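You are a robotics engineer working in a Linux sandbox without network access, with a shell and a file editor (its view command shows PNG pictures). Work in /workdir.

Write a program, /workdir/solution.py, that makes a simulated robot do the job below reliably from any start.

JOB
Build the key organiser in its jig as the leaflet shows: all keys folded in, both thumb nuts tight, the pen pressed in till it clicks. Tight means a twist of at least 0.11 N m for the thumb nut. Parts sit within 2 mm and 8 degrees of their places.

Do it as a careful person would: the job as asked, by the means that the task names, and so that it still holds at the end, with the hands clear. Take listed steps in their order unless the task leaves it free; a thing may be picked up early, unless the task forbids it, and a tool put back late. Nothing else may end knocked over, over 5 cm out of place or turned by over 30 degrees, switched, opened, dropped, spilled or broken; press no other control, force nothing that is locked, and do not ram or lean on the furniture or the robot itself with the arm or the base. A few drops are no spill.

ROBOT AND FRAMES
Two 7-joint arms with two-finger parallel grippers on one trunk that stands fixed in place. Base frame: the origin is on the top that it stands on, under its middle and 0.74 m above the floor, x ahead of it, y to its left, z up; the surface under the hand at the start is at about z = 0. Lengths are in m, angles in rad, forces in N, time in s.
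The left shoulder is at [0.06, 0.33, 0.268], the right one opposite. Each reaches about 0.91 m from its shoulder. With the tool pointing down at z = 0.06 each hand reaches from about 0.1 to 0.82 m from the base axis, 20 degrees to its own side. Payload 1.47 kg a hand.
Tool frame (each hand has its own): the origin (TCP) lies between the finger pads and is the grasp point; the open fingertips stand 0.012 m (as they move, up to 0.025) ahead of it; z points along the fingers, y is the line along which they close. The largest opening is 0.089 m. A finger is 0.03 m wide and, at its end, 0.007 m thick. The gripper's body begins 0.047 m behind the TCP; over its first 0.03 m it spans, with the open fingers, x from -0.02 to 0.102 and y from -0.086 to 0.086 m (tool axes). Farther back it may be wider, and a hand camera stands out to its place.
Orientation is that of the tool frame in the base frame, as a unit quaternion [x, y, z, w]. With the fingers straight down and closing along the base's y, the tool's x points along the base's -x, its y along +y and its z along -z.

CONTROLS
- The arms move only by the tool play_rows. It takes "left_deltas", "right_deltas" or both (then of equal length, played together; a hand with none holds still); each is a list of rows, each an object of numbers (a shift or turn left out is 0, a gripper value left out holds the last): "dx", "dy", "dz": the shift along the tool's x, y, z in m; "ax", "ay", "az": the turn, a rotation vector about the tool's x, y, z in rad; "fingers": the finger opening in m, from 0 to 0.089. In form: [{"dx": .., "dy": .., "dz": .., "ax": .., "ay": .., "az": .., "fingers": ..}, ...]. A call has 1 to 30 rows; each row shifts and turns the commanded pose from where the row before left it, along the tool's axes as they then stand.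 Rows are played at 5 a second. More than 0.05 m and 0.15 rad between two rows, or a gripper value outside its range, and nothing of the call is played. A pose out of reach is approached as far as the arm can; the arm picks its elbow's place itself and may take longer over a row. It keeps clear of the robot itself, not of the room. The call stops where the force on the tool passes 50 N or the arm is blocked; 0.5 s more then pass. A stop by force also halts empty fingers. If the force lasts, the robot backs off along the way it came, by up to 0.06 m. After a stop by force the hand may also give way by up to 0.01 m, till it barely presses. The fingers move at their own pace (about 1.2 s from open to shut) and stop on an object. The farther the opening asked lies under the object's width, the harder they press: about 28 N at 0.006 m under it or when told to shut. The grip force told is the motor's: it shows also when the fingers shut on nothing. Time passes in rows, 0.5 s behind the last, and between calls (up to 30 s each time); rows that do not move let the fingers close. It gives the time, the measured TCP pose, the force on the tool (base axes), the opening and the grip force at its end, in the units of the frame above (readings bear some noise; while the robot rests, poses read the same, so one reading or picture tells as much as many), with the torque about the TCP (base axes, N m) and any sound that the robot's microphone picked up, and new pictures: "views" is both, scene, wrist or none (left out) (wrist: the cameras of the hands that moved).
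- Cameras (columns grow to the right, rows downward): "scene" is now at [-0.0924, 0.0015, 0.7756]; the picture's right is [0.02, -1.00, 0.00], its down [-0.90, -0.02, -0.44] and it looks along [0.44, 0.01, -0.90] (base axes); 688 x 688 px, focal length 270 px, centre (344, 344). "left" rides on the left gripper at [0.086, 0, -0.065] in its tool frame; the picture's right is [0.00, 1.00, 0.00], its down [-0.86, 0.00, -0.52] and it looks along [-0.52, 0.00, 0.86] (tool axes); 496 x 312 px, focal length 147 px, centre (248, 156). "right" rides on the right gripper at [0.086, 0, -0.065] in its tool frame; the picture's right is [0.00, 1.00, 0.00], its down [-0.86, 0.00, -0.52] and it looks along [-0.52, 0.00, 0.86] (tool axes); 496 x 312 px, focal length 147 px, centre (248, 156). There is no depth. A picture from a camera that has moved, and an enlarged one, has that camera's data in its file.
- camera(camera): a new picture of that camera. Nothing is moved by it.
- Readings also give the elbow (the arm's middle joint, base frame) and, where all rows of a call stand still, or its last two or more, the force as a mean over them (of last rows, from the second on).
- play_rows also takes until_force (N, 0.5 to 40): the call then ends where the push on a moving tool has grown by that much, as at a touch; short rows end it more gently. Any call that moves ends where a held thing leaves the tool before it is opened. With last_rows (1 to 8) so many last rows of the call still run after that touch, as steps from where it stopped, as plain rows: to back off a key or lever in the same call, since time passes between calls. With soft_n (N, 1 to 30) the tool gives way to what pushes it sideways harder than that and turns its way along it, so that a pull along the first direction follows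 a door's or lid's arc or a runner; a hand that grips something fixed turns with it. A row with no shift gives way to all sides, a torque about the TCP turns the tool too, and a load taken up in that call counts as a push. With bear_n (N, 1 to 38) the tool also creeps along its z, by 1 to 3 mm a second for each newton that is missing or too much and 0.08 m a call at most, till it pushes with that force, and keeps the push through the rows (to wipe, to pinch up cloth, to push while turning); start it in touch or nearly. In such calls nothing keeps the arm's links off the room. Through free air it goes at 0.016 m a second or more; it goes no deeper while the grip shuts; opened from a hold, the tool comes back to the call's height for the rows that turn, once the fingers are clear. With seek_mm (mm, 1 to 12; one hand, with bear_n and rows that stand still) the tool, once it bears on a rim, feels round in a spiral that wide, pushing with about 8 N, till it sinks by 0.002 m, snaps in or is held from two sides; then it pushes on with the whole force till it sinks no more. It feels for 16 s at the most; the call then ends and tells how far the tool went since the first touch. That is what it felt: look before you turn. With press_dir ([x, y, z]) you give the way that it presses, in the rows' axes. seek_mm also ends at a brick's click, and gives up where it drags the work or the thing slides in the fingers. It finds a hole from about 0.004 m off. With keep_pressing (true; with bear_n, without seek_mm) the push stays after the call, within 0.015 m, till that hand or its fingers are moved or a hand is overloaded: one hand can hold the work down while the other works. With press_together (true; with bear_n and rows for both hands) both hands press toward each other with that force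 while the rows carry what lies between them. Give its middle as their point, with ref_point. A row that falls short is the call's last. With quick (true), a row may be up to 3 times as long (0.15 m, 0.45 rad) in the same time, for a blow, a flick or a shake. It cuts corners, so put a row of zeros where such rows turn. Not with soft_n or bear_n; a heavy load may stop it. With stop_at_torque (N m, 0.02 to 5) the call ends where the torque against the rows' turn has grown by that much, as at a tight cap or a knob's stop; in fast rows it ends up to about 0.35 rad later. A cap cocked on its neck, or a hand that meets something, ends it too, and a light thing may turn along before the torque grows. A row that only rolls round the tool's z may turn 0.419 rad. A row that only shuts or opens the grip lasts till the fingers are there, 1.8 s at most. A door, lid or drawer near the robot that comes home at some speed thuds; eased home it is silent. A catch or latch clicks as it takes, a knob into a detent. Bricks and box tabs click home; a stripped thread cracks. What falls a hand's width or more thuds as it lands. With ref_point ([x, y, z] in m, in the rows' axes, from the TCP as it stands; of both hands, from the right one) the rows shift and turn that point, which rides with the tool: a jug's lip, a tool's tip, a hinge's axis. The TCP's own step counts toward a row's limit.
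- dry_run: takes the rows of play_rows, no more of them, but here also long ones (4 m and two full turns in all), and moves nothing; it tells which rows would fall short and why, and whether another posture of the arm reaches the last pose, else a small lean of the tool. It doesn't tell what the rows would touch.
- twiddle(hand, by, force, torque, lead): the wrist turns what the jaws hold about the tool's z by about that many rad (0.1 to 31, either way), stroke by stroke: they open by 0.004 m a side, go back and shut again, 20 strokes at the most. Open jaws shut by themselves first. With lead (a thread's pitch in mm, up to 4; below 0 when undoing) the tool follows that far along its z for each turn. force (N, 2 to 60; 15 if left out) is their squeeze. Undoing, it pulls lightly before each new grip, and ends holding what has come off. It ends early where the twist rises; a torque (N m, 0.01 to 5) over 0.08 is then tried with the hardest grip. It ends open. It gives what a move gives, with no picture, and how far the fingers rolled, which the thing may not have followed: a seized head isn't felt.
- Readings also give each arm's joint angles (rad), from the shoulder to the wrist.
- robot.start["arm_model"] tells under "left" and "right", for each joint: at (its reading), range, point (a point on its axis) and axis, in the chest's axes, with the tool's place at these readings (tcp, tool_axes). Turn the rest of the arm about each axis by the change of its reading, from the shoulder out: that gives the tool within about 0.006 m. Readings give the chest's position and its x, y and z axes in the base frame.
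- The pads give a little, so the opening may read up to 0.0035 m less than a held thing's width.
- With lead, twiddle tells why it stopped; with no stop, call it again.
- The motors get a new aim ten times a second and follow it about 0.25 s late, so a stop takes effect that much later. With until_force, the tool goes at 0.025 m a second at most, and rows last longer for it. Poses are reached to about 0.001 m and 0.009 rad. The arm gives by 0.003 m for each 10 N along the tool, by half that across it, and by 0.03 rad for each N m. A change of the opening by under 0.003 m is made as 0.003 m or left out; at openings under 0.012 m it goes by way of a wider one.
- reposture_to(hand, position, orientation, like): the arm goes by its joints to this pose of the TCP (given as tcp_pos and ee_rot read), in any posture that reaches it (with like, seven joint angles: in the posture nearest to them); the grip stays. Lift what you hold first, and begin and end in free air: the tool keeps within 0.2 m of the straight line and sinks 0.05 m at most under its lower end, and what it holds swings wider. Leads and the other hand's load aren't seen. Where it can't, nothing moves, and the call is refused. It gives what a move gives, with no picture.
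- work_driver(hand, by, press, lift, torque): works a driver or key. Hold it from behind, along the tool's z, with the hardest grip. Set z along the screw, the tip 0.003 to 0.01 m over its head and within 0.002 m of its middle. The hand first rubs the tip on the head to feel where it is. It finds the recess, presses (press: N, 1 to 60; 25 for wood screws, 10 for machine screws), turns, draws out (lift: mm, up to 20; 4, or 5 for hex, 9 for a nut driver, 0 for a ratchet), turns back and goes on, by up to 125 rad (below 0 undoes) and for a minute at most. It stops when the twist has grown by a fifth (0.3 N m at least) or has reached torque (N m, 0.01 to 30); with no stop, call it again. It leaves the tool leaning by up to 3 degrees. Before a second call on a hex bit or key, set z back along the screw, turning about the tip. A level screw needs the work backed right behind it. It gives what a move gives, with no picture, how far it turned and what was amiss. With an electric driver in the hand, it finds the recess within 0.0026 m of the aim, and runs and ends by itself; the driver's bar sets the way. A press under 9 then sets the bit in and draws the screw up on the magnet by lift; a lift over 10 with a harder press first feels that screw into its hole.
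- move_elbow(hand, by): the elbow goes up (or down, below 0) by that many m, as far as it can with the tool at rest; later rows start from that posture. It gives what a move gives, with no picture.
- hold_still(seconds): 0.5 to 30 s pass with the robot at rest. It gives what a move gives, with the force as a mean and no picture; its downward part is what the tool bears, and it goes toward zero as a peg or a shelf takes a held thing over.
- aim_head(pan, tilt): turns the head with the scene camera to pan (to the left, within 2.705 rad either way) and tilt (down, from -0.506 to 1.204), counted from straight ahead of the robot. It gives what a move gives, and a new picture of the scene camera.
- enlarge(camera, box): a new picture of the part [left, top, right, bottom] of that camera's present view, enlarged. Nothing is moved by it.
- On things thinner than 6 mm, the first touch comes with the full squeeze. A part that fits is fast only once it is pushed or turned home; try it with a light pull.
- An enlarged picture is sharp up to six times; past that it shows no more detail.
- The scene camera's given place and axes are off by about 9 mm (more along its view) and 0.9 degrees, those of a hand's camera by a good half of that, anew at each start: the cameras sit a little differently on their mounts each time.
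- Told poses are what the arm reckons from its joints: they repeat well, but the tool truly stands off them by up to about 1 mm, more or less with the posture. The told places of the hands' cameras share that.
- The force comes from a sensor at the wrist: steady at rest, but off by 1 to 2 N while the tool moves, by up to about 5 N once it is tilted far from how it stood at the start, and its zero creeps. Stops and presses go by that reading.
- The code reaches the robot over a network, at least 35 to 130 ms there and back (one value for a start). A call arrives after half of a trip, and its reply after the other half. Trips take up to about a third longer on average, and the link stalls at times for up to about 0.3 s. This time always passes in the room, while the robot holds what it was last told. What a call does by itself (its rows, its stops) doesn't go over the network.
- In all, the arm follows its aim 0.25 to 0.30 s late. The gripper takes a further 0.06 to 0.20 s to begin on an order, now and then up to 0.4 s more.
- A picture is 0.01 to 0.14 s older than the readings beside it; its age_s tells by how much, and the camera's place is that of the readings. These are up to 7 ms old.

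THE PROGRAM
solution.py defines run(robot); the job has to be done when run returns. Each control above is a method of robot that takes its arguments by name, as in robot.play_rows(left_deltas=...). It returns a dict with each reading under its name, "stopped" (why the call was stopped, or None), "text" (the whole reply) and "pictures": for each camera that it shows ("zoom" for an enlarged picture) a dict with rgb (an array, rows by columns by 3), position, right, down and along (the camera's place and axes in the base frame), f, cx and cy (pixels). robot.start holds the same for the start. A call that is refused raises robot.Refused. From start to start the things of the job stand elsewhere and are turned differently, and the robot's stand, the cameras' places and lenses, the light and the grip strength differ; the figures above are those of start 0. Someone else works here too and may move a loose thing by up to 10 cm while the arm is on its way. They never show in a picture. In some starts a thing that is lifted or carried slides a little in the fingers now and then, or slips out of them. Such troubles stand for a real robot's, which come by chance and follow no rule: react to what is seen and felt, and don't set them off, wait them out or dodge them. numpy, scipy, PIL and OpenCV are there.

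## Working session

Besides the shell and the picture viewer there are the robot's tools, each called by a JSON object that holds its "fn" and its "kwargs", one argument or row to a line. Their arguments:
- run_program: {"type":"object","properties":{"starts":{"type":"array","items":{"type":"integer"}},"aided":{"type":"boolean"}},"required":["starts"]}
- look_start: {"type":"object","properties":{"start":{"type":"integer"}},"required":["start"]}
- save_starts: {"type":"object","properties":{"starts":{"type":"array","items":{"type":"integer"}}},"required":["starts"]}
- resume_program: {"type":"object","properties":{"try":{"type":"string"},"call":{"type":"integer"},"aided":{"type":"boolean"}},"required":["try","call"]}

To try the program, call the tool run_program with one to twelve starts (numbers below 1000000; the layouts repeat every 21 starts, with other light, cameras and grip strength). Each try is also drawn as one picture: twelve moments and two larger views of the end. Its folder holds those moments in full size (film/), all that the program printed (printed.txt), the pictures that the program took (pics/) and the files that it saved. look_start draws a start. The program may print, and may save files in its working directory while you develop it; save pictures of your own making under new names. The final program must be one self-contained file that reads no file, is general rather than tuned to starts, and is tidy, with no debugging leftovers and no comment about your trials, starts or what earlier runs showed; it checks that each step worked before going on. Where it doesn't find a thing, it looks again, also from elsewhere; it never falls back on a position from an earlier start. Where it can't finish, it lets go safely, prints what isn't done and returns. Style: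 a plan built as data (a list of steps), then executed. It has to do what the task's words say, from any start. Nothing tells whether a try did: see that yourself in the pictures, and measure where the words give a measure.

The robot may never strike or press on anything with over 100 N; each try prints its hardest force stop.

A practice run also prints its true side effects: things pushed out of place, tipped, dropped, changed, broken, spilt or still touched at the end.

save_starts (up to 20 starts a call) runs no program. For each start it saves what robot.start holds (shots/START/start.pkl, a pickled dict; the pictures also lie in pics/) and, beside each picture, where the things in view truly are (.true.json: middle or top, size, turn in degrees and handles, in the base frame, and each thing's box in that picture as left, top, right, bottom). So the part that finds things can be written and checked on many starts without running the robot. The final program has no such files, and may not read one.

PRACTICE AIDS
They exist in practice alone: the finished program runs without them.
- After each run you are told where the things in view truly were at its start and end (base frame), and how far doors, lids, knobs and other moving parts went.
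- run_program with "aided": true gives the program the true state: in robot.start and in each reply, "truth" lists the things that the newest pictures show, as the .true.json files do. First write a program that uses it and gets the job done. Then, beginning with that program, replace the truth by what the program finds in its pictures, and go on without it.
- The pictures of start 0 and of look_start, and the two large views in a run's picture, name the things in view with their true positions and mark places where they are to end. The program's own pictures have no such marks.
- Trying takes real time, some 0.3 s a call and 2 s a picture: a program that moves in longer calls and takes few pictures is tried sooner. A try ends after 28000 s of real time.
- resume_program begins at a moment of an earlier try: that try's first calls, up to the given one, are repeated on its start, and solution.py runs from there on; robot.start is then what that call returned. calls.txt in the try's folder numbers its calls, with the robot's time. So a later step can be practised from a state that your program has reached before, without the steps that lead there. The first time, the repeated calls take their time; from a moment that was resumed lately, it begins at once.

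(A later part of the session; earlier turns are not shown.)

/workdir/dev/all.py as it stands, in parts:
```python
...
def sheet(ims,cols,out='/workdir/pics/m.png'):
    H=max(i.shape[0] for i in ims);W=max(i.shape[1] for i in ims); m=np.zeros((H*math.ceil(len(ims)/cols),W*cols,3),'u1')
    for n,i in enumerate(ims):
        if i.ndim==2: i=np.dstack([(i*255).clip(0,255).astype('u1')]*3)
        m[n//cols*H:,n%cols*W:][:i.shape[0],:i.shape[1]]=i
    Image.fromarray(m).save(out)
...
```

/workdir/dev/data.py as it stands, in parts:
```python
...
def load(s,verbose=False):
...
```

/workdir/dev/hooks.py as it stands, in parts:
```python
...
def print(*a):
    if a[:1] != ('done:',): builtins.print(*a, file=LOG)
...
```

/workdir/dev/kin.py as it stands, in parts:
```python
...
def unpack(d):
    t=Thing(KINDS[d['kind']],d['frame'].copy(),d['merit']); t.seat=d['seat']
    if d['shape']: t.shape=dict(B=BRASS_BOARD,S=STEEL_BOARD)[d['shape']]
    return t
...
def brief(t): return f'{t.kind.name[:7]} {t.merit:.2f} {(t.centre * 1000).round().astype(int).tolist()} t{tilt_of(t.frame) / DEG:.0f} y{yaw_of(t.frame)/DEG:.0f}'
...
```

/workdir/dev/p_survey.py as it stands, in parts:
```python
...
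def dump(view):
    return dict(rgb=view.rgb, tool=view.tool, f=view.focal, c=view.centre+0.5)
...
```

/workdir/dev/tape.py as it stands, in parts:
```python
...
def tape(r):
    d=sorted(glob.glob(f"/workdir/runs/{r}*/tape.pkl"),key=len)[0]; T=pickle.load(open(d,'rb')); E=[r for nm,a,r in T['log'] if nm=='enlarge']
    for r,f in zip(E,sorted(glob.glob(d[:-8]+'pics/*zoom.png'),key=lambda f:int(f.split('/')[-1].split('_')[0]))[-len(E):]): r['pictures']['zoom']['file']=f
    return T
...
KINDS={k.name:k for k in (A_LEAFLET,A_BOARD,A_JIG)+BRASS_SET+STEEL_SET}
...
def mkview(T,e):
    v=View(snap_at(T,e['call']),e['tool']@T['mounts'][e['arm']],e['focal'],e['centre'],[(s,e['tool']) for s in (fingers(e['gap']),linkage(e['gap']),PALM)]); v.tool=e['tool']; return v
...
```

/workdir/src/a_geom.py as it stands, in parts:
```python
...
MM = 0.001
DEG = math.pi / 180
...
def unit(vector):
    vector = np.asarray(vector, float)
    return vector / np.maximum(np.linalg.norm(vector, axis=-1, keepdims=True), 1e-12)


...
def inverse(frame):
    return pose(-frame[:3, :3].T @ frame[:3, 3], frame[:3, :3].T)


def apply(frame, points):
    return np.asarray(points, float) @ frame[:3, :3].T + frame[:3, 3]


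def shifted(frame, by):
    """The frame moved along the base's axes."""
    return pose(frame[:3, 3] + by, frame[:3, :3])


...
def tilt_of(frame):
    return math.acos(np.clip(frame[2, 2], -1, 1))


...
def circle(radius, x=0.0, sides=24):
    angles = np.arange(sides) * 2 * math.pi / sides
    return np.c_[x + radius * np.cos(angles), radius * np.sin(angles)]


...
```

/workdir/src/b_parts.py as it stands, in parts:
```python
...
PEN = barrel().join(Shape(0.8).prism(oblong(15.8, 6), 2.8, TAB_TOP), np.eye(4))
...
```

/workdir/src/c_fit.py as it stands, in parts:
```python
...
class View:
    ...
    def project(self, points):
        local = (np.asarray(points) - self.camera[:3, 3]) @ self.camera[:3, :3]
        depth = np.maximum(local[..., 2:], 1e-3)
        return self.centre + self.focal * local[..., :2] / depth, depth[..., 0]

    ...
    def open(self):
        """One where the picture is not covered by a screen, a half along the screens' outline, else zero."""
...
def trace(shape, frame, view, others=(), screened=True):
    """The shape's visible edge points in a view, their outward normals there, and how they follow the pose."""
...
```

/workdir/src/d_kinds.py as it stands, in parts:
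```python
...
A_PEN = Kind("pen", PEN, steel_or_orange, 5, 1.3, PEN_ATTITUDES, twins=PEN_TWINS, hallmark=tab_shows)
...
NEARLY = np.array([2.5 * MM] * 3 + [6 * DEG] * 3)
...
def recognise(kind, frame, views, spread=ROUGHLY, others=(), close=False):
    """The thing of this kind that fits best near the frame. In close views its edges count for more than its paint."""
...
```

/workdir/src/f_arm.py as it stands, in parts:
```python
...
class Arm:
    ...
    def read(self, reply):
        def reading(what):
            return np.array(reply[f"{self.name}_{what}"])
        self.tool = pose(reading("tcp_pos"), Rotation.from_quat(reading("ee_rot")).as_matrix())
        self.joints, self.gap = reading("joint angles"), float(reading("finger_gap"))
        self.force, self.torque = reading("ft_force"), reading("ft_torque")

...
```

{"fn": "run_program", "kwargs": {
  "starts": [21,23,24,25,26,27,28,29],
  "aided": true
}}

```text
start 21: the program ran to its end; ended at 866 s after 460 calls; force stops 0; side effects: none; picture: runs/029_start21/film.png
truly, at the start (base frame, m): key jig middle [0.259, 0.101, 0.009], turned -45.0 degrees; post scale middle [0.36, 0.304, 0.03], turned -81.0 degrees; brass door key middle [0.28, 0.358, 0.017], turned -90.0 degrees; brass door key middle [0.235, 0.358, 0.017], turned -90.0 degrees; steel door key middle [0.28, -0.182, 0.017], turned -90.0 degrees; steel door key middle [0.235, -0.182, 0.017], turned -90.0 degrees; liner plate middle [0.33, 0.33, 0.017], turned -90.0 degrees; spacer ring middle [0.28, 0.282, 0.018], turned -90.0 degrees; spacer ring middle [0.235, 0.282, 0.018], turned -90.0 degrees; pen scale middle [0.38, -0.21, 0.02], turned -90.0 degrees; thumb nut middle [0.197, -0.19, 0.008], turned -164.0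 degrees; thumb nut middle [0.198, -0.272, 0.01], turned 180.0 degrees; mini pen middle [0.33, -0.209, 0.015], turned -90.0 degrees; key organiser leaflet middle [0.535, 0.117, 0.133], turned -92.0 degrees; key organiser parts board middle [0.31, 0.33, 0.009], turned -90.0 degrees; key organiser parts board middle [0.31, -0.21, 0.008], turned -90.0 degrees
truly, at the end (base frame, m): key jig middle [0.259, 0.101, 0.009], turned -45.0 degrees; post scale middle [0.26, 0.101, 0.029], turned 135.0 degrees; brass door key middle [0.238, 0.122, 0.021], turned -45.0 degrees; brass door key middle [0.282, 0.078, 0.021], turned 134.0 degrees; steel door key middle [0.238, 0.122, 0.025], turned -46.0 degrees; steel door key middle [0.283, 0.079, 0.025], turned 134.0 degrees; liner plate middle [0.26, 0.1, 0.023], turned 134.0 degrees; spacer ring middle [0.227, 0.134, 0.028], turned -68.0 degrees; spacer ring middle [0.293, 0.068, 0.028], turned -80.0 degrees; pen scale middle [0.26, 0.1, 0.034], turned -45.0 degrees; thumb nut middle [0.227, 0.134, 0.044], turned 111.0 degrees; thumb nut middle [0.293, 0.067, 0.044], turned -27.0 degrees; mini pen middle [0.26, 0.101, 0.04], turned -45.0 degrees; key organiser leaflet middle [0.535, 0.117, 0.133], turned -92.0 degrees; key organiser parts board middle [0.31, 0.33, 0.009], turned -90.0 degrees; key organiser parts board middle [0.31, -0.21, 0.008], turned -90.0 degrees
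END  #457 bore 24 {} [259.8 100.6  70.2] [-8.1  8.7 25.2] None

start 23: the program ran to its end; ended at 1051 s after 577 calls; force stops 0; side effects: none; picture: runs/029_start23/film.png
truly, at the start (base frame, m): key jig middle [0.235, 0.142, 0.009], turned -55.0 degrees; post scale middle [0.257, 0.342, 0.028], turned 91.0 degrees; brass door key middle [0.267, 0.379, 0.014], turned -97.0 degrees; brass door key middle [0.233, 0.38, 0.017], turned -89.0 degrees; steel door key middle [0.282, -0.199, 0.017], turned -90.0 degrees; steel door key middle [0.237, -0.199, 0.017], turned -90.0 degrees; liner plate middle [0.328, 0.353, 0.017], turned -89.0 degrees; spacer ring middle [0.235, 0.304, 0.018], turned -89.0 degrees; pen scale middle [0.382, -0.226, 0.02], turned -90.0 degrees; thumb nut middle [0.198, -0.219, 0.008], turned 70.0 degrees; thumb nut middle [0.389, -0.133, 0.008], turned -100.0 degrees; mini pen middle [0.295, -0.277, 0.011], turned -111.0 degrees; key organiser leaflet middle [0.537, 0.062, 0.133], turned -89.0 degrees; key organiser parts board middle [0.309, 0.353, 0.009], turned -89.0 degrees; key organiser parts board middle [0.312, -0.226, 0.008], turned -90.0 degrees
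truly, at the end (base frame, m): key jig middle [0.235, 0.142, 0.009], turned -55.0 degrees; post scale middle [0.235, 0.142, 0.029], turned -54.0 degrees; brass door key middle [0.253, 0.117, 0.021], turned 126.0 degrees; liner plate middle [0.235, 0.142, 0.023], turned 126.0 degrees; pen scale middle [0.235, 0.141, 0.034], turned -55.0 degrees; thumb nut middle [0.263, 0.103, 0.044], turned -41.0 degrees; thumb nut middle [0.208, 0.18, 0.044], turned -163.0 degrees; mini pen middle [0.236, 0.14, 0.04], turned 126.0 degrees; key organiser leaflet middle [0.537, 0.062, 0.133], turned -89.0 degrees; key organiser parts board middle [0.306, 0.356, 0.009], turned -89.0 degrees; key organiser parts board middle [0.312, -0.226, 0.008], turned -90.0 degrees
END  #573 bore 24 {'seek_mm': 3} [235.7 139.4  63.5] [ 0.2  0.  -0.1] err [-0.77  0.23 -1.86] t0 y126.0

start 24: the program ran to its end; ended at 852 s after 430 calls; force stops 0; side effects: none; picture: runs/029_start24/film.png
truly, at the start (base frame, m): key jig middle [0.264, -0.204, 0.009], turned -34.0 degrees; post scale middle [0.306, 0.113, 0.028], turned -88.0 degrees; brass door key middle [0.282, 0.158, 0.019], turned -91.0 degrees; brass door key middle [0.235, 0.158, 0.017], turned -90.0 degrees; steel door key middle [0.28, -0.382, 0.017], turned -90.0 degrees; steel door key middle [0.235, -0.382, 0.017], turned -90.0 degrees; liner plate middle [0.33, 0.13, 0.017], turned -90.0 degrees; pen scale middle [0.38, -0.41, 0.02], turned -90.0 degrees; thumb nut middle [0.244, -0.452, 0.014], turned 100.0 degrees; thumb nut middle [0.272, -0.513, 0.01], turned -8.0 degrees; mini pen middle [0.33, -0.409, 0.015], turned -90.0 degrees; key organiser leaflet middle [0.538, -0.084, 0.133], turned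 -87.0 degrees; key organiser parts board middle [0.31, 0.13, 0.009], turned -90.0 degrees
truly, at the end (base frame, m): key jig middle [0.264, -0.204, 0.009], turned -34.0 degrees; post scale middle [0.264, -0.204, 0.029], turned 146.0 degrees; liner plate middle [0.264, -0.203, 0.023], turned -34.0 degrees; pen scale middle [0.264, -0.204, 0.034], turned -34.0 degrees; thumb nut middle [0.225, -0.177, 0.044], turned 122.0 degrees; thumb nut middle [0.303, -0.23, 0.044], turned -78.0 degrees; mini pen middle [0.263, -0.203, 0.04], turned -34.0 degrees; key organiser parts board middle [0.31, -0.41, 0.008], turned -90.0 degrees; key organiser leaflet middle [0.538, -0.084, 0.133], turned -87.0 degrees; key organiser parts board middle [0.31, 0.13, 0.009], turned -90.0 degrees
END  #426 bore 24 {'seek_mm': 3} [ 264.6 -203.7   64.2] [0.3 0.  0.6] err [ 1.65 -1.4  -1.46] t0 y-34.0

start 25: the program ran to its end; ended at 991 s after 531 calls; force stops 0; side effects: none; picture: runs/029_start25/film.png
truly, at the start (base frame, m): key jig middle [0.283, 0.108, 0.009], turned -19.0 degrees; post scale middle [0.417, 0.357, 0.027], turned 178.0 degrees; brass door key middle [0.28, 0.358, 0.017], turned -90.0 degrees; brass door key middle [0.235, 0.358, 0.017], turned -90.0 degrees; steel door key middle [0.28, -0.182, 0.017], turned -90.0 degrees; steel door key middle [0.235, -0.182, 0.017], turned -90.0 degrees; liner plate middle [0.33, 0.33, 0.017], turned -90.0 degrees; spacer ring middle [0.28, 0.282, 0.018], turned -90.0 degrees; spacer ring middle [0.235, 0.282, 0.018], turned -90.0 degrees; pen scale middle [0.38, -0.21, 0.02], turned -90.0 degrees; thumb nut middle [0.267, -0.294, 0.014], turned -37.0 degrees; thumb nut middle [0.197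, -0.24, 0.008], turned -16.0 degrees; mini pen middle [0.425, -0.22, 0.003], turned 85.0 degrees; key organiser parts board middle [0.31, 0.33, 0.009], turned -90.0 degrees; key organiser leaflet middle [0.541, 0.088, 0.133], turned -91.0 degrees; key organiser parts board middle [0.31, -0.21, 0.008], turned -90.0 degrees
truly, at the end (base frame, m): key jig middle [0.283, 0.108, 0.009], turned -19.0 degrees; post scale middle [0.282, 0.108, 0.029], turned 161.0 degrees; brass door key middle [0.253, 0.118, 0.021], turned -19.0 degrees; liner plate middle [0.283, 0.108, 0.023], turned 161.0 degrees; spacer ring middle [0.238, 0.123, 0.028], turned -78.0 degrees; pen scale middle [0.282, 0.108, 0.034], turned -19.0 degrees; thumb nut middle [0.327, 0.092, 0.044], turned -5.0 degrees; thumb nut middle [0.238, 0.123, 0.044], turned -11.0 degrees; mini pen middle [0.283, 0.108, 0.04], turned 161.0 degrees; key organiser leaflet middle [0.541, 0.088, 0.133], turned -91.0 degrees; key organiser parts board middle [0.31, 0.33, 0.009], turned -90.0 degrees; key organiser parts board middle [0.309, -0.21, 0.008], turned -90.0 degrees
END  #527 bore 24 {'seek_mm': 3} [280.3 108.9  63.1] [-0.4 -1.2  1.7] err [-1.83  0.65 -2.67] t0 y161.0

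start 26: the program ran to its end; ended at 970 s after 499 calls; force stops 0; side effects: none; picture: runs/029_start26/film.png
truly, at the start (base frame, m): key jig middle [0.198, -0.065, 0.009], turned -56.0 degrees; post scale middle [0.15, 0.149, 0.023], turned 77.0 degrees; brass door key middle [0.23, 0.208, 0.017], turned -90.0 degrees; brass door key middle [0.185, 0.208, 0.017], turned -90.0 degrees; steel door key middle [0.23, -0.332, 0.017], turned -90.0 degrees; steel door key middle [0.185, -0.332, 0.017], turned -90.0 degrees; liner plate middle [0.28, 0.18, 0.017], turned -90.0 degrees; spacer ring middle [0.23, 0.132, 0.018], turned -90.0 degrees; spacer ring middle [0.179, 0.135, 0.016], turned -98.0 degrees; pen scale middle [0.33, -0.36, 0.02], turned -90.0 degrees; thumb nut middle [0.26, -0.438, 0.014], turned -117.0 degrees; mini pen middle [0.28, -0.359, 0.015], turned -90.0 degrees; key organiser leaflet middle [0.51, -0.037, 0.133], turned -88.0 degrees; key organiser parts board middle [0.26, -0.36, 0.008], turned -90.0 degrees; key organiser parts board middle [0.26, 0.18, 0.009], turned -90.0 degrees
truly, at the end (base frame, m): key jig middle [0.198, -0.065, 0.009], turned -56.0 degrees; post scale middle [0.198, -0.065, 0.029], turned 124.0 degrees; liner plate middle [0.198, -0.065, 0.023], turned 124.0 degrees; pen scale middle [0.198, -0.065, 0.034], turned -56.0 degrees; thumb nut middle [0.172, -0.026, 0.044], turned 18.0 degrees; thumb nut middle [0.225, -0.104, 0.044], turned -88.0 degrees; mini pen middle [0.197, -0.064, 0.04], turned -56.0 degrees; key organiser parts board middle [0.26, 0.18, 0.009], turned -90.0 degrees; key organiser leaflet middle [0.51, -0.037, 0.133], turned -88.0 degrees; key organiser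 parts board middle [0.26, -0.36, 0.008], turned -90.0 degrees
END  #495 bore 24 {'seek_mm': 3} [197.9 -65.5  63.7] [-0.3 -0.7  1.6] err [ 1.79 -2.59  0.43] t0 y-56.0

start 27: the program ran to its end; ended at 1713 s after 755 calls; force stops 0; side effects: none; picture: runs/029_start27/film.png
truly, at the start (base frame, m): key jig middle [0.171, -0.062, 0.009], turned -43.0 degrees; post scale middle [0.179, 0.271, 0.026], turned 58.0 degrees; brass door key middle [0.227, 0.207, 0.017], turned -91.0 degrees; brass door key middle [0.182, 0.207, 0.017], turned -91.0 degrees; steel door key middle [0.209, -0.298, 0.017], turned -99.0 degrees; steel door key middle [0.165, -0.292, 0.017], turned -99.0 degrees; liner plate middle [0.276, 0.178, 0.017], turned -91.0 degrees; spacer ring middle [0.226, 0.131, 0.018], turned -91.0 degrees; spacer ring middle [0.181, 0.131, 0.018], turned -91.0 degrees; pen scale middle [0.304, -0.341, 0.02], turned -99.0 degrees; thumb nut middle [0.367, -0.45, 0.006], turned -48.0 degrees; mini pen middle [0.229, -0.372, 0.011], turned -98.0 degrees; key organiser leaflet middle [0.493, -0.11, 0.133], turned -88.0 degrees; key organiser parts board middle [0.235, -0.33, 0.008], turned -99.0 degrees; key organiser parts board middle [0.256, 0.178, 0.009], turned -91.0 degrees
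truly, at the end (base frame, m): key jig middle [0.171, -0.062, 0.009], turned -43.0 degrees; post scale middle [0.171, -0.063, 0.029], turned 137.0 degrees; brass door key middle [0.194, -0.084, 0.021], turned 137.0 degrees; steel door key middle [0.194, -0.085, 0.025], turned 137.0 degrees; liner plate middle [0.171, -0.063, 0.023], turned 136.0 degrees; spacer ring middle [0.206, -0.094, 0.028], turned -157.0 degrees; pen scale middle [0.171, -0.062, 0.034], turned -43.0 degrees; thumb nut middle [0.205, -0.095, 0.044], turned 58.0 degrees; thumb nut middle [0.137, -0.031, 0.044], turned 149.0 degrees; mini pen middle [0.174, -0.065, 0.042], turned 137.0 degrees; key organiser parts board middle [0.235, -0.33, 0.008], turned -99.0 degrees; key organiser parts board middle [0.256, 0.178, 0.009], turned -91.0 degrees; key organiser leaflet middle [0.493, -0.11, 0.133], turned -88.0 degrees
END NOT DONE: press the pen in till it clicks

start 28: the program ran to its end; ended at 936 s after 441 calls; force stops 0; side effects: none; picture: runs/029_start28/film.png
truly, at the start (base frame, m): key jig middle [0.253, -0.176, 0.009], turned 138.0 degrees; post scale middle [0.339, 0.09, 0.026], turned 175.0 degrees; brass door key middle [0.278, 0.186, 0.017], turned -94.0 degrees; brass door key middle [0.233, 0.189, 0.017], turned -94.0 degrees; steel door key middle [0.262, -0.338, 0.017], turned -94.0 degrees; steel door key middle [0.217, -0.335, 0.017], turned -94.0 degrees; liner plate middle [0.326, 0.153, 0.025], turned -94.0 degrees; pen scale middle [0.36, -0.372, 0.02], turned -94.0 degrees; thumb nut middle [0.257, -0.414, 0.014], turned -94.0 degrees; thumb nut middle [0.204, -0.43, 0.014], turned 107.0 degrees; mini pen middle [0.271, -0.464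, 0.007], turned 172.0 degrees; key organiser leaflet middle [0.56, -0.045, 0.133], turned -91.0 degrees; key organiser parts board middle [0.306, 0.156, 0.009], turned -94.0 degrees
truly, at the end (base frame, m): key jig middle [0.253, -0.176, 0.009], turned 138.0 degrees; post scale middle [0.254, -0.176, 0.029], turned 138.0 degrees; brass door key middle [0.23, -0.154, 0.021], turned -42.0 degrees; liner plate middle [0.253, -0.176, 0.023], turned -42.0 degrees; pen scale middle [0.253, -0.176, 0.034], turned -42.0 degrees; thumb nut middle [0.219, -0.145, 0.044], turned -126.0 degrees; thumb nut middle [0.289, -0.207, 0.044], turned -1.0 degrees; mini pen middle [0.252, -0.175, 0.04], turned -42.0 degrees; key organiser parts board middle [0.29, -0.368, 0.008], turned -94.0 degrees; key organiser parts board middle [0.306, 0.156, 0.009], turned -94.0 degrees; key organiser leaflet middle [0.56, -0.045, 0.133], turned -91.0 degrees
END  #437 bore 24 {'seek_mm': 3} [ 255.1 -176.9   64.5] [-1.1 -0.6  0.6] err [ 1.16 -1.04 -2.16] t0 y-42.0

start 29: the program ran to its end; ended at 582 s after 440 calls; force stops 0; side effects: none; picture: runs/029_start29/film.png
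truly, at the start (base frame, m): key jig middle [0.28, 0.082, 0.009], turned 172.0 degrees; post scale middle [0.268, 0.346, 0.028], turned 10.0 degrees; brass door key middle [0.33, 0.308, 0.017], turned -90.0 degrees; brass door key middle [0.286, 0.306, 0.017], turned -90.0 degrees; steel door key middle [0.313, -0.209, 0.017], turned -121.0 degrees; steel door key middle [0.274, -0.186, 0.017], turned -121.0 degrees; liner plate middle [0.38, 0.28, 0.017], turned -90.0 degrees; spacer ring middle [0.33, 0.232, 0.018], turned -90.0 degrees; spacer ring middle [0.285, 0.232, 0.018], turned -90.0 degrees; pen scale middle [0.384, -0.285, 0.02], turned -121.0 degrees; thumb nut middle [0.299, -0.313, 0.014], turned 55.0 degrees; thumb nut middle [0.388, -0.167, 0.01], turned 145.0 degrees; mini pen middle [0.342, -0.258, 0.015], turned -121.0 degrees; key organiser parts board middle [0.36, 0.28, 0.009], turned -90.0 degrees; key organiser leaflet middle [0.577, -0.04, 0.133], turned -91.0 degrees; key organiser parts board middle [0.324, -0.249, 0.008], turned -121.0 degrees
truly, at the end (base frame, m): key jig middle [0.28, 0.082, 0.009], turned 171.0 degrees; post scale middle [0.28, 0.082, 0.029], turned -9.0 degrees; brass door key middle [0.309, 0.077, 0.021], turned 171.0 degrees; steel door key middle [0.31, 0.077, 0.026], turned 171.0 degrees; steel door key middle [0.248, 0.086, 0.026], turned -12.0 degrees; liner plate middle [0.279, 0.082, 0.023], turned 171.0 degrees; spacer ring middle [0.234, 0.089, 0.031], turned -174.0 degrees; pen scale middle [0.384, -0.285, 0.02], turned -121.0 degrees; thumb nut middle [0.299, -0.313, 0.014], turned 55.0 degrees; thumb nut middle [0.388, -0.167, 0.01], turned 145.0 degrees; mini pen middle [0.342, -0.258, 0.015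], turned -121.0 degrees; key organiser parts board middle [0.36, 0.28, 0.009], turned -90.0 degrees; key organiser leaflet middle [0.577, -0.04, 0.133], turned -91.0 degrees; key organiser parts board middle [0.324, -0.249, 0.008], turned -121.0 degrees
END NOT DONE: press the pen in till it clicks
```

```bash
cd /workdir; awk '/STEP 11/{f=1} f' runs/029_start27/log.txt | cut -c1-190 | head -80
```

```text
STEP 11
 #474 over right pass cost 3.6 w62 lean20 floor [-0.21 -0.48 -0.01  2.87 -0.03  1.1  -0.06]
 #481 confirm right pen 2.97 [230, -374, 11] t90 -98 err [ 1.07 -2.1   0.21] t90 y-98.0
 #484 closed gap 62.4 bite 1.7 grip-plan [-0.72 -0.05  1.42]
 #498 closed gap 6.0 bite 3.5 grip-plan [ 0.25 -0.04 -0.31]
 #501 handed over
 #508 held [-2.45  0.48  2.58  0.12 -1.34  0.51] 0.56 gap 6.0 err [-3.82  3.27 -4.22] t2 y138.0
 #508 jig True [-1.15  0.35 -0.16  0.11  0.12 -0.52] z0.2 sup 0.73 posts [-0.12 -0.36] 0.54
 #510 lowered to -1.5 of 4.5 F [-1.8  0.7 -0.7] off [-0.1   0.17] t=970.7 err [0.49 0.31 4.14] t0 y-43.0
  #511 play_rows stopped: stopped in row 2 (left hand): it sank and bears again, or is held from two sides; the commanded pose is now th
  #511 play_rows says ['the left tool went since the first touch: [-0.0035, 0.0003, -0.0012]']
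 #511 bore 24 {'seek_mm': 3} [169.4 -62.3  64.4] [-1.9  2.1  0.8] err [-1.16 -0.22  2.63] t0 y-43.0
 #516 jig True [-0.27 -0.13  0.1  -0.04 -0.05  0.  ] z0.3 sup 0.71 posts [-0.04  0.59] -0.58
 #516 lies True [0.71 0.72] [-0.17 -0.42 -1.69 -5.74  0.86  1.2 ]
 #516 seated True err [-2.47  2.76 -2.16] t4 y137.0
 #522 bore 24 {} [170.7 -62.9  72.4] [-5.  11.9 23.8] None
 #523 bore 30 {} [170.8 -63.1  72.3] [-6.6 15.6 31.6] None
 #524 bore 36 {} [170.7 -63.3  72.3] [-5.8 17.4 35.8] None
 #525 unbooked pen 0.00 [171, -62, 40] t0 err [-3.47  2.76 -2.16] t4 y137.0
the pen did not click
 #534 stock []
 #542 stock []
 #550 stock []
 #560 stock ['pen 1.55 [190, -28, 8] t154']
the pen cannot be taken: there is no room for the fingers
 #569 stock []
 #577 stock []
 #586 stock []
 #594 stock ['pen 1.38 [187, -22, 12] t150']
 #598 over left lay cost 16.0 w62 lean22  [ 1.34  0.06  0.05  2.37 -0.38  0.98  2.44]
the pen is not where it was seen
 #613 stock []
 #621 stock []
 #630 stock []
 #638 stock []
 #646 stock []
 #657 stock []
 #665 stock []
 #674 stock []
 #683 stock []
 #692 stock []
 #700 stock []
 #708 stock []
no pen is to be seen
 #716 stock []
 #724 stock []
 #732 stock ['pen 1.35 [253, -339, 15] t169']
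 #736 over left pass cost 2.9 w62 lean1 floor [ 1.28  0.93  0.02  1.04 -0.02  1.14  1.15]
the pen is not where it was seen
 #753 stock ['pen 1.35 [106, -286, 19] t138']
the pen cannot be taken: there is no room for the fingers
NOT DONE: press the pen in till it clicks
rss 478 calls 755 cpu 619 time 1712.9
```

```bash
cd /workdir && awk '/STEP 5/{f=1} f' runs/029_start29/log.txt | cut -c1-170 | head -70
```

```text
STEP 5
 #193 over left fit cost 0.1 w22 lean0  [ 1.11  0.54 -0.    1.71  0.    0.9   2.14]
 #199 confirm left steel k 2.52 [312, -209, 17] t0 -121 err [-0.62 -0.27 -0.31] t0 y-121.0
 #202 closed gap 22.0 bite 5.1 grip-plan [ 0.27  0.04 -0.48]
 #209 held [-0.44 -0.05 -0.03 -0.1   0.01  0.17] 0.57 gap 22.0 err [-0.73 -0.01 -0.84] t0 y171.0
 #209 jig True [-0.33  0.4  -0.69 -0.   -0.01 -0.6 ] z-0.3 sup 0.63 posts [-0.42  0.33] -0.36
 #211 lowered to 5.0 of 21.0 F [-0.2  0.   0.9] off [0.   0.93] t=282.4 err [-1.57  0.39 -0.81] t0 y171.0
 #216 jig True [-0.04  0.2  -0.03  0.03 -0.07 -0.26] z-0.4 sup 0.60 posts [-0.37  0.47] -0.14
 #216 lies True [0.74 0.74] [ 0.32 -0.34  0.58  0.41  1.13  0.29]
 #216 seated True err [-0.56  0.34 -0.91] t0 y172.0
STEP 6
 #218 over left fit cost 0.1 w18 lean0  [ 0.4  -0.59  0.01  3.    0.02  0.73  0.4 ]
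 #224 confirm left spacer  2.51 [286, 232, 19] t0 0 err [ 0.75 -0.    1.1 ] t0 y-90.0
 #227 closed gap 18.0 bite 5.0 grip-plan [-0.06 -0.   -0.06]
 #238 held [ 0.59  0.15  0.01 -0.69  0.93  0.54] 0.47 gap 18.0 err [ 1.55 -1.53  1.59] t0 y-129.0
 #238 jig True [-0.36 -0.67  0.02 -0.13 -0.04  0.38] z-0.4 sup 0.65 posts [-0.62  0.11] -0.54
 #240 lowered to 4.2 of 18.8 F [ 0.  -0.5  1.6] off [ 0.48 -0.04] t=313.4 err [ 1.27 -0.67  1.78] t1 y-129.0
 #249 jig True [-0.05  0.1   0.07 -0.02  0.   -0.01] z-0.3 sup 0.68 posts [ 0.42 -0.04] -0.47
 #249 lies False [0.54 0.48] [  0.83   0.2    2.22   3.89   7.86 -51.63]
 #249 seated False err [-0.26 -0.2  -0.34] t0 y-137.0
 #254 jig True [0.92 0.35 0.6  0.05 0.15 0.31] z0.3 sup 0.71 posts [ 0.42 -0.13] -0.1
 #254 seated False err [ 0.65 -0.34  0.42] t0 y-137.0
 #254 unbooked spacer  1.32 [230, 88, 24] t53 err [-3.46 -2.33 -4.4 ] t0 y-137.0
the spacer ring does not lie as it should
 #263 stock ['spacer  2.32 [330, 233, 19] t0', 'spacer  1.76 [266, 83, 27] t90']
 #265 over left fit cost 0.1 w18 lean0  [ 0.34 -0.39  0.01  2.86  0.    0.67  0.34]
 #271 confirm left spacer  2.60 [330, 232, 18] t4 -13 err [-0.34  0.06 -0.22] t0 y-90.0
 #274 closed gap 17.1 bite 5.0 grip-plan [-0.38 -0.05  0.04]
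 #285 held [ 0.49  0.26  0.01 -0.59  3.98  0.06] 0.51 gap 17.1 err [-0.46  0.21 -0.51] t4 y-115.0
 #285 jig True [-1.02 -0.26 -0.83 -0.06 -0.17 -0.3 ] z-0.5 sup 0.66 posts [ 0.35 -0.03] -0.48
 #287 lowered to 6.0 of 18.8 F [0.2 0.2 1.3] off [0.42 0.04] t=367.1 err [ 0.09 -0.14  0.44] t1 y-115.0
 #296 jig True [-0.03 -0.15  0.15  0.09  0.04 -0.04] z-0.4 sup 0.72 posts [ 0.42 -0.05] -0.46
 #296 lies False [0.5  0.35] [  0.22   0.33   3.68   0.87   2.52 -38.36]
 #296 seated False err [-0.39 -0.27 -0.36] t0 y-137.0
 #300 jig True [ 0.12  0.62  0.62 -0.04  0.15  0.03] z0.3 sup 0.70 posts [ 0.22 -0.04] -0.03
 #300 seated False err [-0.06 -0.04  0.39] t0 y-137.0
 #300 unbooked spacer  1.90 [228, 94, 23] t42 err [-5.45  3.59 -5.17] t0 y-137.0
the spacer ring does not lie as it should
the spacer ring cannot be taken: there is no room for the fingers
 #309 stock ['spacer  1.63 [234, 90, 31] t5']
 #311 over right fit cost 0.4 w18 lean5 floor [1.06 0.12 0.08 2.33 0.12 0.66 1.38]
 #317 confirm right spacer  1.91 [233, 90, 32] t9 161 err [ 0.12 -0.06  0.52] t0 y-114.0
 #320 closed gap 18.0 bite 3.7 grip-plan [-0.04  0.11 -0.07]
 #331 held [ 0.08 -0.07 -0.01 -2.72 -7.33  0.45] 0.52 gap 18.0 err [-0.03 -0.04 -0.22] t10 y-135.0
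 #331 jig True [ 1.03 -0.88 -0.2  -0.04 -0.23  0.3 ] z0.1 sup 0.68 posts [ 0.18 -0.15] -0.39
 #333 lowered to 4.0 of 18.8 F [-0.4 -0.9  0.3] off [-0.4   0.47] t=436.4 err [ 0.6  -0.22 -1.02] t3 y-136.0
 #342 jig True [ 0.13  0.17  0.1   0.09 -0.03 -0.02] z0.2 sup 0.68 posts [ 0.1 -0.3] -0.38
 #342 lies False [0.48 0.48] [ -0.38   0.94   3.08  -6.43   2.25 141.24]
 #342 seated False err [ 1.14 -0.47 -0.04] t0 y-142.0
 #347 jig True [-1.42  0.45 -0.06 -0.03  0.24 -0.27] z0.1 sup 0.69 posts [0.2  0.13] -0.65
 #347 seated False err [-0.24  0.01  0.22] t0 y-142.0
 #347 unbooked spacer  1.08 [231, 94, 23] t57 err [-2.29  3.6  -5.5 ] t0 y-142.0
the spacer ring does not lie as it should
 #356 stock ['spacer  1.58 [234, 90, 31] t3']
 #358 over right fit cost 0.2 w18 lean3 floor [ 1.17  0.15  0.04  2.28 -0.09  0.7   1.54]
 #365 confirm right spacer  1.77 [234, 90, 33] t10 173 err [ 1.21 -0.01  1.99] t0 y-137.0
 #368 closed gap 17.7 bite 4.5 grip-plan [ 0.1   0.01 -0.3 ]
 #379 held [ 0.17 -0.09  0.91 -1.25 -7.7   1.66] 0.52 gap 17.7 err [ 1.03 -1.12  1.05] t10 y-171.0
 #379 jig True [ 1.26 -0.47 -0.29 -0.06 -0.24  0.28] z-0.2 sup 0.67 posts [ 0.09 -0.14] -0.46
 #381 lowered to 4.6 of 18.8 F [-0.3 -0.8  0.2] off [ 0.1  -0.12] t=502.0 err [ 1.07 -0.7   1.29] t2 y-171.0
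 #390 jig True [ 0.25  0.09  0.25  0.08 -0.05 -0.08] z0.1 sup 0.66 posts [ 0.32 -0.13] -0.5
 #390 lies False [0.48 0.49] [ -0.15   0.05   4.37   1.73   2.65 -66.13]
 #390 seated False err [ 1.   -0.39 -0.15] t0 y-176.0
 #394 jig True [-0.53  0.1   0.01 -0.02  0.24  0.06] z0.1 sup 0.70 posts [0.39 0.23] -0.73
 #394 seated False err [ 0.5  -0.5   0.14] t0 y-176.0
 #394 unbooked spacer  1.85 [233, 90, 32] t8 err [0.35 0.24 0.87] t0 y-171.0
the spacer ring does not lie as it should
 #403 stock ['spacer  1.65 [233, 90, 34] t13']
 #405 over left fit cost 0.2 w18 lean13 floor [ 0.97 -0.15  0.02  2.59 -0.06  0.92 -0.19]
 #412 confirm left spacer  1.86 [232, 90, 31] t3 -62 err [-0.87  0.47 -0.17] t0 y-171.0
```

```bash
cd /workdir && export OMP_NUM_THREADS=1 && cat > dev/mk_held.py <<'E'
# collects in-hand views with the true centre: python3 dev/mk_held.py
exec(open('/workdir/dev/kin.py').read())
out=[]
for d in sorted(glob.glob('/workdir/runs/0[23]?_start*/tape.pkl')):
    run=d.split('/')[-2]
    if run<'025': continue
    T=tape(run)
    for n,e in enumerate(T['views']):
        if e['why']!='present': continue
        k=KINDS[e['held']]; est=apply(e['tool']@e['grip'],k.shape.middle)
        tr=[t for t in T['log'][e['call']-1][2].get('truth',[]) if {'pen':'mini pen','post scale':'post scale','pen scale':'pen scale'}.get(k.name,k.name.split()[0]) in t['name']]
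        t=min(tr,key=lambda t:np.linalg.norm(est-t['centre']),default=None)
        if t is None: continue
        err=e['tool'][:3,:3].T@(est-t['centre'])*1000
        out.append((run,n,e['call'],k.name,err,t['tilt'],tilt_of(e['tool']@e['grip'])/DEG))
pickle.dump(out,open('/tmp/held.pkl','wb'))
for k in KINDS:
    E=np.array([o[4] for o in out if o[3]==k])
    if len(E): print(k,len(E),'mean',E.mean(0).round(2),'rms',E.std(0).round(2))
for o in out:
    if np.abs(o[4]).max()>2 or abs(o[5]-o[6])>5: print(o[0],o[2],o[3],o[4].round(1),o[5],round(o[6]))
E
python3 dev/mk_held.py
```

```text
post scale 50 mean [-0.06  0.08 -0.25] rms [0.54 0.47 0.75]
brass key 72 mean [-0.27 -0.06 -0.29] rms [0.64 0.4  1.36]
liner 35 mean [-0.29 -0.14 -0.02] rms [0.53 0.44 0.71]
spacer ring 73 mean [-0.72 -3.22 -2.64] rms [ 9.43 16.19  8.74]
steel key 73 mean [-0.04 -0.01 -0.22] rms [0.62 0.46 0.64]
pen scale 33 mean [-0.13 -0.09  0.2 ] rms [0.44 0.39 0.82]
thumb nut 64 mean [  3.52 -11.7   -2.96] rms [63.2  56.43 12.49]
pen 28 mean [-0.72  0.04  0.59] rms [1.55 0.39 0.84]
025_start0 66 post scale [ 1.3 -0.  -2.8] 3 0
025_start3 250 spacer ring [ 0.8  0.2 -2.2] 0 0
025_start6 365 thumb nut [-320.3 -356.4  -60.7] 0 0
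025_start7 249 spacer ring [  0.8 -93.  -44.6] 0 0
026_start1 315 thumb nut [ 208.3 -137.8  -59.4] 0 0
026_start10 362 spacer ring [ 2.  -0.6 -3.5] 29 0
026_start11 388 thumb nut [-0.1  0.5 -2.9] 0 0
026_start11 499 pen [-2.2  0.2  0.7] 2 0
026_start12 392 thumb nut [ 1.3 -0.7 -2.3] 2 0
026_start12 438 pen [-2.  -0.7  1.2] 2 0
026_start4 589 pen [-2.7 -0.4  1.5] 1 0
026_start5 61 post scale [-0.2 -0.8 -2.5] 1 0
026_start5 278 spacer ring [ 0.2 -0.   1. ] 7 0
026_start9 498 pen [-0.4  0.2  2.1] 1 0
027_start0 305 pen scale [ 0.3 -0.3 -2.9] 0 0
027_start2 286 brass key [ 0.9  0.1 -0.8] 33 0
027_start7 257 spacer ring [-80.6 -46.5 -44.5] 0 0
028_start1 442 pen [-3.2 -0.5  1.5] 3 0
028_start11 170 liner [-0.7  0.2 -3.2] 1 1
028_start11 382 thumb nut [-0.6 -0.1 -3.2] 2 0
028_start15 469 thumb nut [ 0.6 -0.5  0. ] 180 0
028_start16 438 pen [-2.3  0.4  1. ] 2 0
028_start17 104 brass key [  0.3  -0.1 -10. ] 14 0
028_start19 447 pen [-1.5 -0.2  0.9] 7 0
029_start24 241 spacer ring [ 1.   0.1 -2. ] 0 0
029_start24 423 pen [ 2.1 -0.6 -0.3] 4 0
029_start25 524 pen [-3.2  0.3  2.5] 1 0
029_start26 304 spacer ring [-0.1 -0.2  2.8] 4 0
029_start26 339 pen scale [-0.8 -0.3  2. ] 0 0
029_start26 428 thumb nut [ 332.3 -257.9  -57.2] 0 0
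029_start27 68 post scale [ 0.8  1.3 -2.5] 2 0
029_start27 460 thumb nut [1.2 0.  3. ] 1 0
029_start27 508 pen [-2.7 -0.3  1.6] 2 0
029_start28 257 spacer ring [  0.1 -95.3 -44.7] 0 0
029_start28 434 pen [-2.4  0.6 -0.2] 3 0
029_start29 331 spacer ring [-0.3  0.2  0.2] 10 0
029_start29 379 spacer ring [ 1.1  0.3 -2. ] 10 0
```

```bash
cd /workdir && export OMP_NUM_THREADS=1 && cat > /tmp/a.py <<'E'
exec(open('/workdir/dev/kin.py').read())
H=pickle.load(open('/tmp/held.pkl','rb')); ims=[]
for run,n,call,k,err,_,_ in H:
    if k!='pen' or run not in ('029_start27','029_start25','028_start1','029_start21'): continue
    T=tape(run); e=T['views'][n]; v=mkview(T,e)
    true=e['tool']@shifted(e['grip'],-err*MM)
    p=v.project(apply(true,PEN.middle)[None])[0][0].astype(int)
    im=np.pad(v.rgb,((260,260),(260,260),(0,0)))[p[1]+260-260:p[1]+260+130,p[0]+260-70:p[0]+260+70]
    im=cv2.resize(im,None,fx=2.5,fy=2.5,interpolation=cv2.INTER_CUBIC)
    for fr,c in ((true,(0,255,0)),):
        for q in trace(PEN,fr,v).pixels: cv2.circle(im,tuple(((q-p+(70,260)+.5)*2.5).astype(int).tolist()),1,c,-1)
    ims.append(im); print(run,err.round(1), (inverse(e['tool'])@true)[:3,0].round(2))
sheet(ims,4)
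E
python3 /tmp/a.py; grep -h '"mini pen"' -A12 shots/0/pics/000_scene.true.json | tr -d ' \n' | cut -c1-400
```

```text
028_start1 [-3.2 -0.5  1.5] [-1.   -0.01 -0.  ]
029_start21 [ 1.2  0.4 -0.8] [ 1. -0. -0.]
029_start25 [-3.2  0.3  2.5] [-1.  0.  0.]
029_start27 [-2.7 -0.3  1.6] [-1.  0. -0.]
{"time_s":0.0,"things":[{"name":"keyjig","centre":[0.259,0.101,0.009],"size":[0.16,0.072,0.018],"yaw":-45.0,"tilt":0,"foot_top_z":[0.0,0.018],"box":[290,328,342,376]},{"name":"postscale","centre":[0.359,0.305,0.03],"size":[0.12,0.026,0.032],"yaw":-81.0,"tilt":18,"foot_top_z":[0.007,0.052],"box":[237,313,275,326]},{"name":"brassdoorkey","centre":[0.28,0.358,0.017],"size":[0.054,0.022,0.002],"yaw":-
```

View /workdir/pics/m.png

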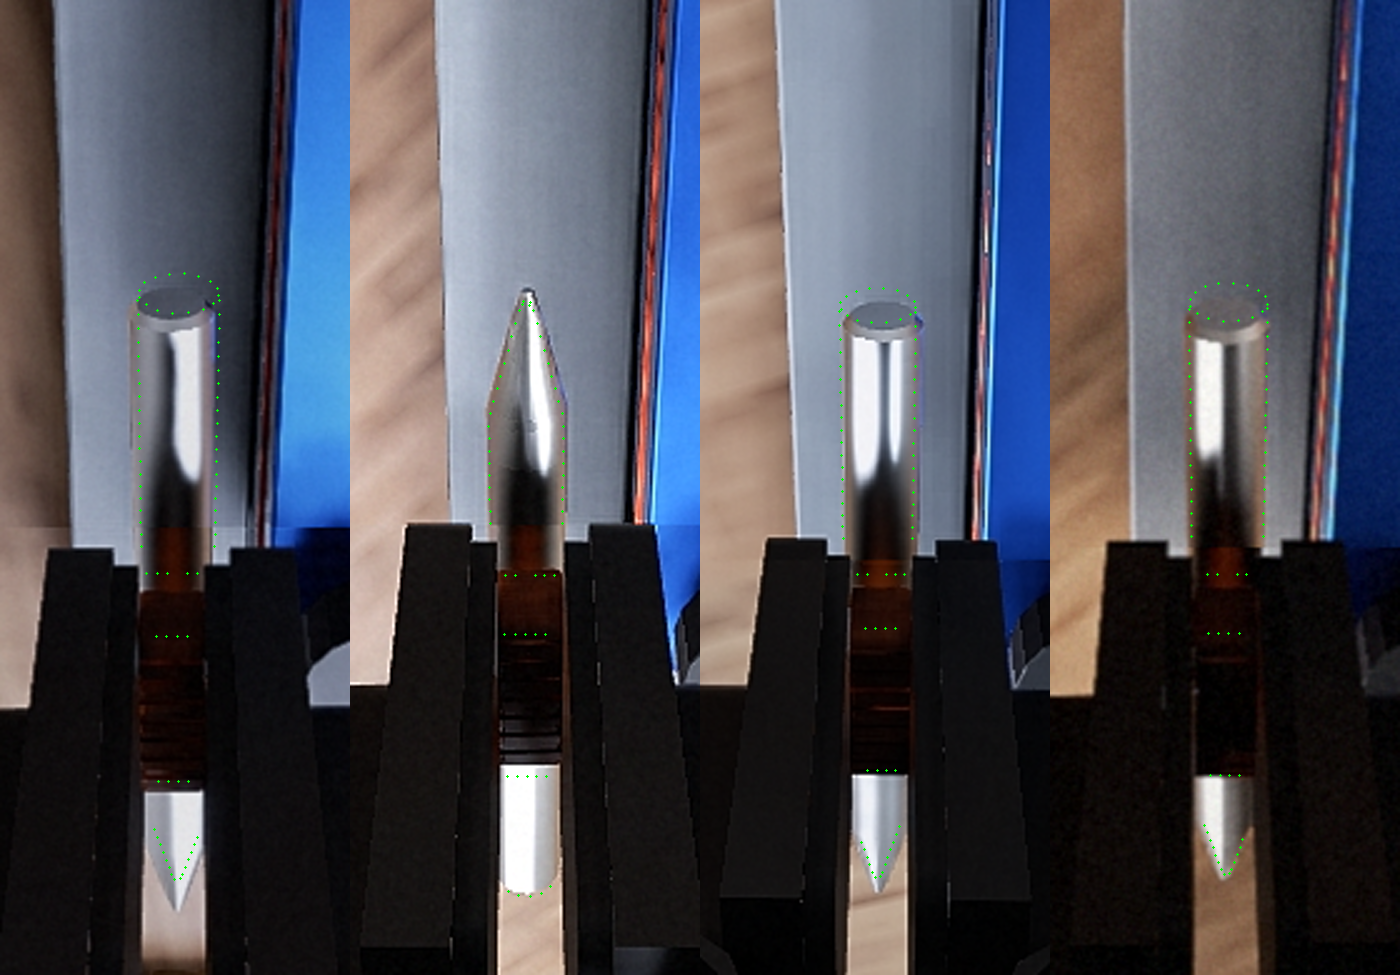

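```bash
cd /workdir && export OMP_NUM_THREADS=1 && cat > /tmp/a.py <<'E'
exec(open('/workdir/dev/kin.py').read())
ims=[]
for run in ('029_start21','029_start24','029_start26','028_start15','028_start17','029_start27'):
    T=tape(run); C=[v for v in T['views'] if v['why']=='confirm']
    for a in range(0,len(C)-1,2):
        th=unpack(C[a]['thing'])
        if th.kind is not A_PEN: continue
        views=[mkview(T,e) for e in C[a:a+2]]
        s=recognise(A_PEN,th.frame,views,1.5*NEARLY,[],close=True)
        tr=[t for t in T['log'][C[a]['call']-1][2].get('truth',[]) if 'mini' in t['name']][0]
        print(run,brief(s),tr['size'],tr['foot_top_z'],'err in pen axes',(s.frame[:3,:3].T@(s.centre-tr['centre'])*1000).round(1))
        for v in views[1:]:
            # rectified: plane through the axis, perpendicular to the sight
            ax=s.frame[:3,0]; side=unit(np.cross(ax,v.camera[:3,3]-s.frame[:3,3]))
            u,w=np.meshgrid(np.arange(-37,37,.05),np.arange(-5,5,.05))
            P=s.frame[:3,3]+(u[...,None]*ax+w[...,None]*side)*MM
            im=cv2.remap(v.rgb,v.project(P)[0].astype('f4'),None,cv2.INTER_CUBIC)
            im=(255*(im/255.)**.7).astype('u1').copy()
            for q in range(-36,37,2): cv2.line(im,(int((q+37)*20),0),(int((q+37)*20),14 if q%10 else 34),(0,255,0),1)
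            for q in (-3,3): cv2.line(im,(0,(q+5)*20),(40,(q+5)*20),(0,255,0),1)
            e=unit(v.camera[:3,3]-s.frame[:3,3])@ax
            cv2.putText(im,'%.2f'%e,(700,190),0,.6,(255,255,0)); ims.append(im)
        break
sheet(ims,1)
E
python3 /tmp/a.py
```

```text
029_start21 pen 3.28 [330, -210, 15] t0 y-90 [0.062, 0.006, 0.013] [0.008, 0.021] err in pen axes [ 1.2 -0.3 -0.2]
029_start24 pen 3.21 [331, -410, 15] t4 y-90 [0.062, 0.006, 0.013] [0.008, 0.021] err in pen axes [0.9 0.5 0.3]
029_start26 pen 2.30 [279, -360, 14] t0 y-90 [0.062, 0.006, 0.013] [0.008, 0.021] err in pen axes [ 1.  -0.5 -0.7]
028_start15 pen 2.77 [331, -207, 8] t0 y-90 [0.062, 0.006, 0.013] [0.008, 0.021] err in pen axes [-2.   1.  -7.2]
028_start17 pen 3.21 [372, -484, 15] t0 y-91 [0.062, 0.006, 0.013] [0.008, 0.021] err in pen axes [ 2.  -0.8 -0.1]
029_start27 pen 2.97 [230, -374, 11] t90 y-98 [0.062, 0.006, 0.013] [0.008, 0.014] err in pen axes [ 1.9  0.2 -1.3]
```

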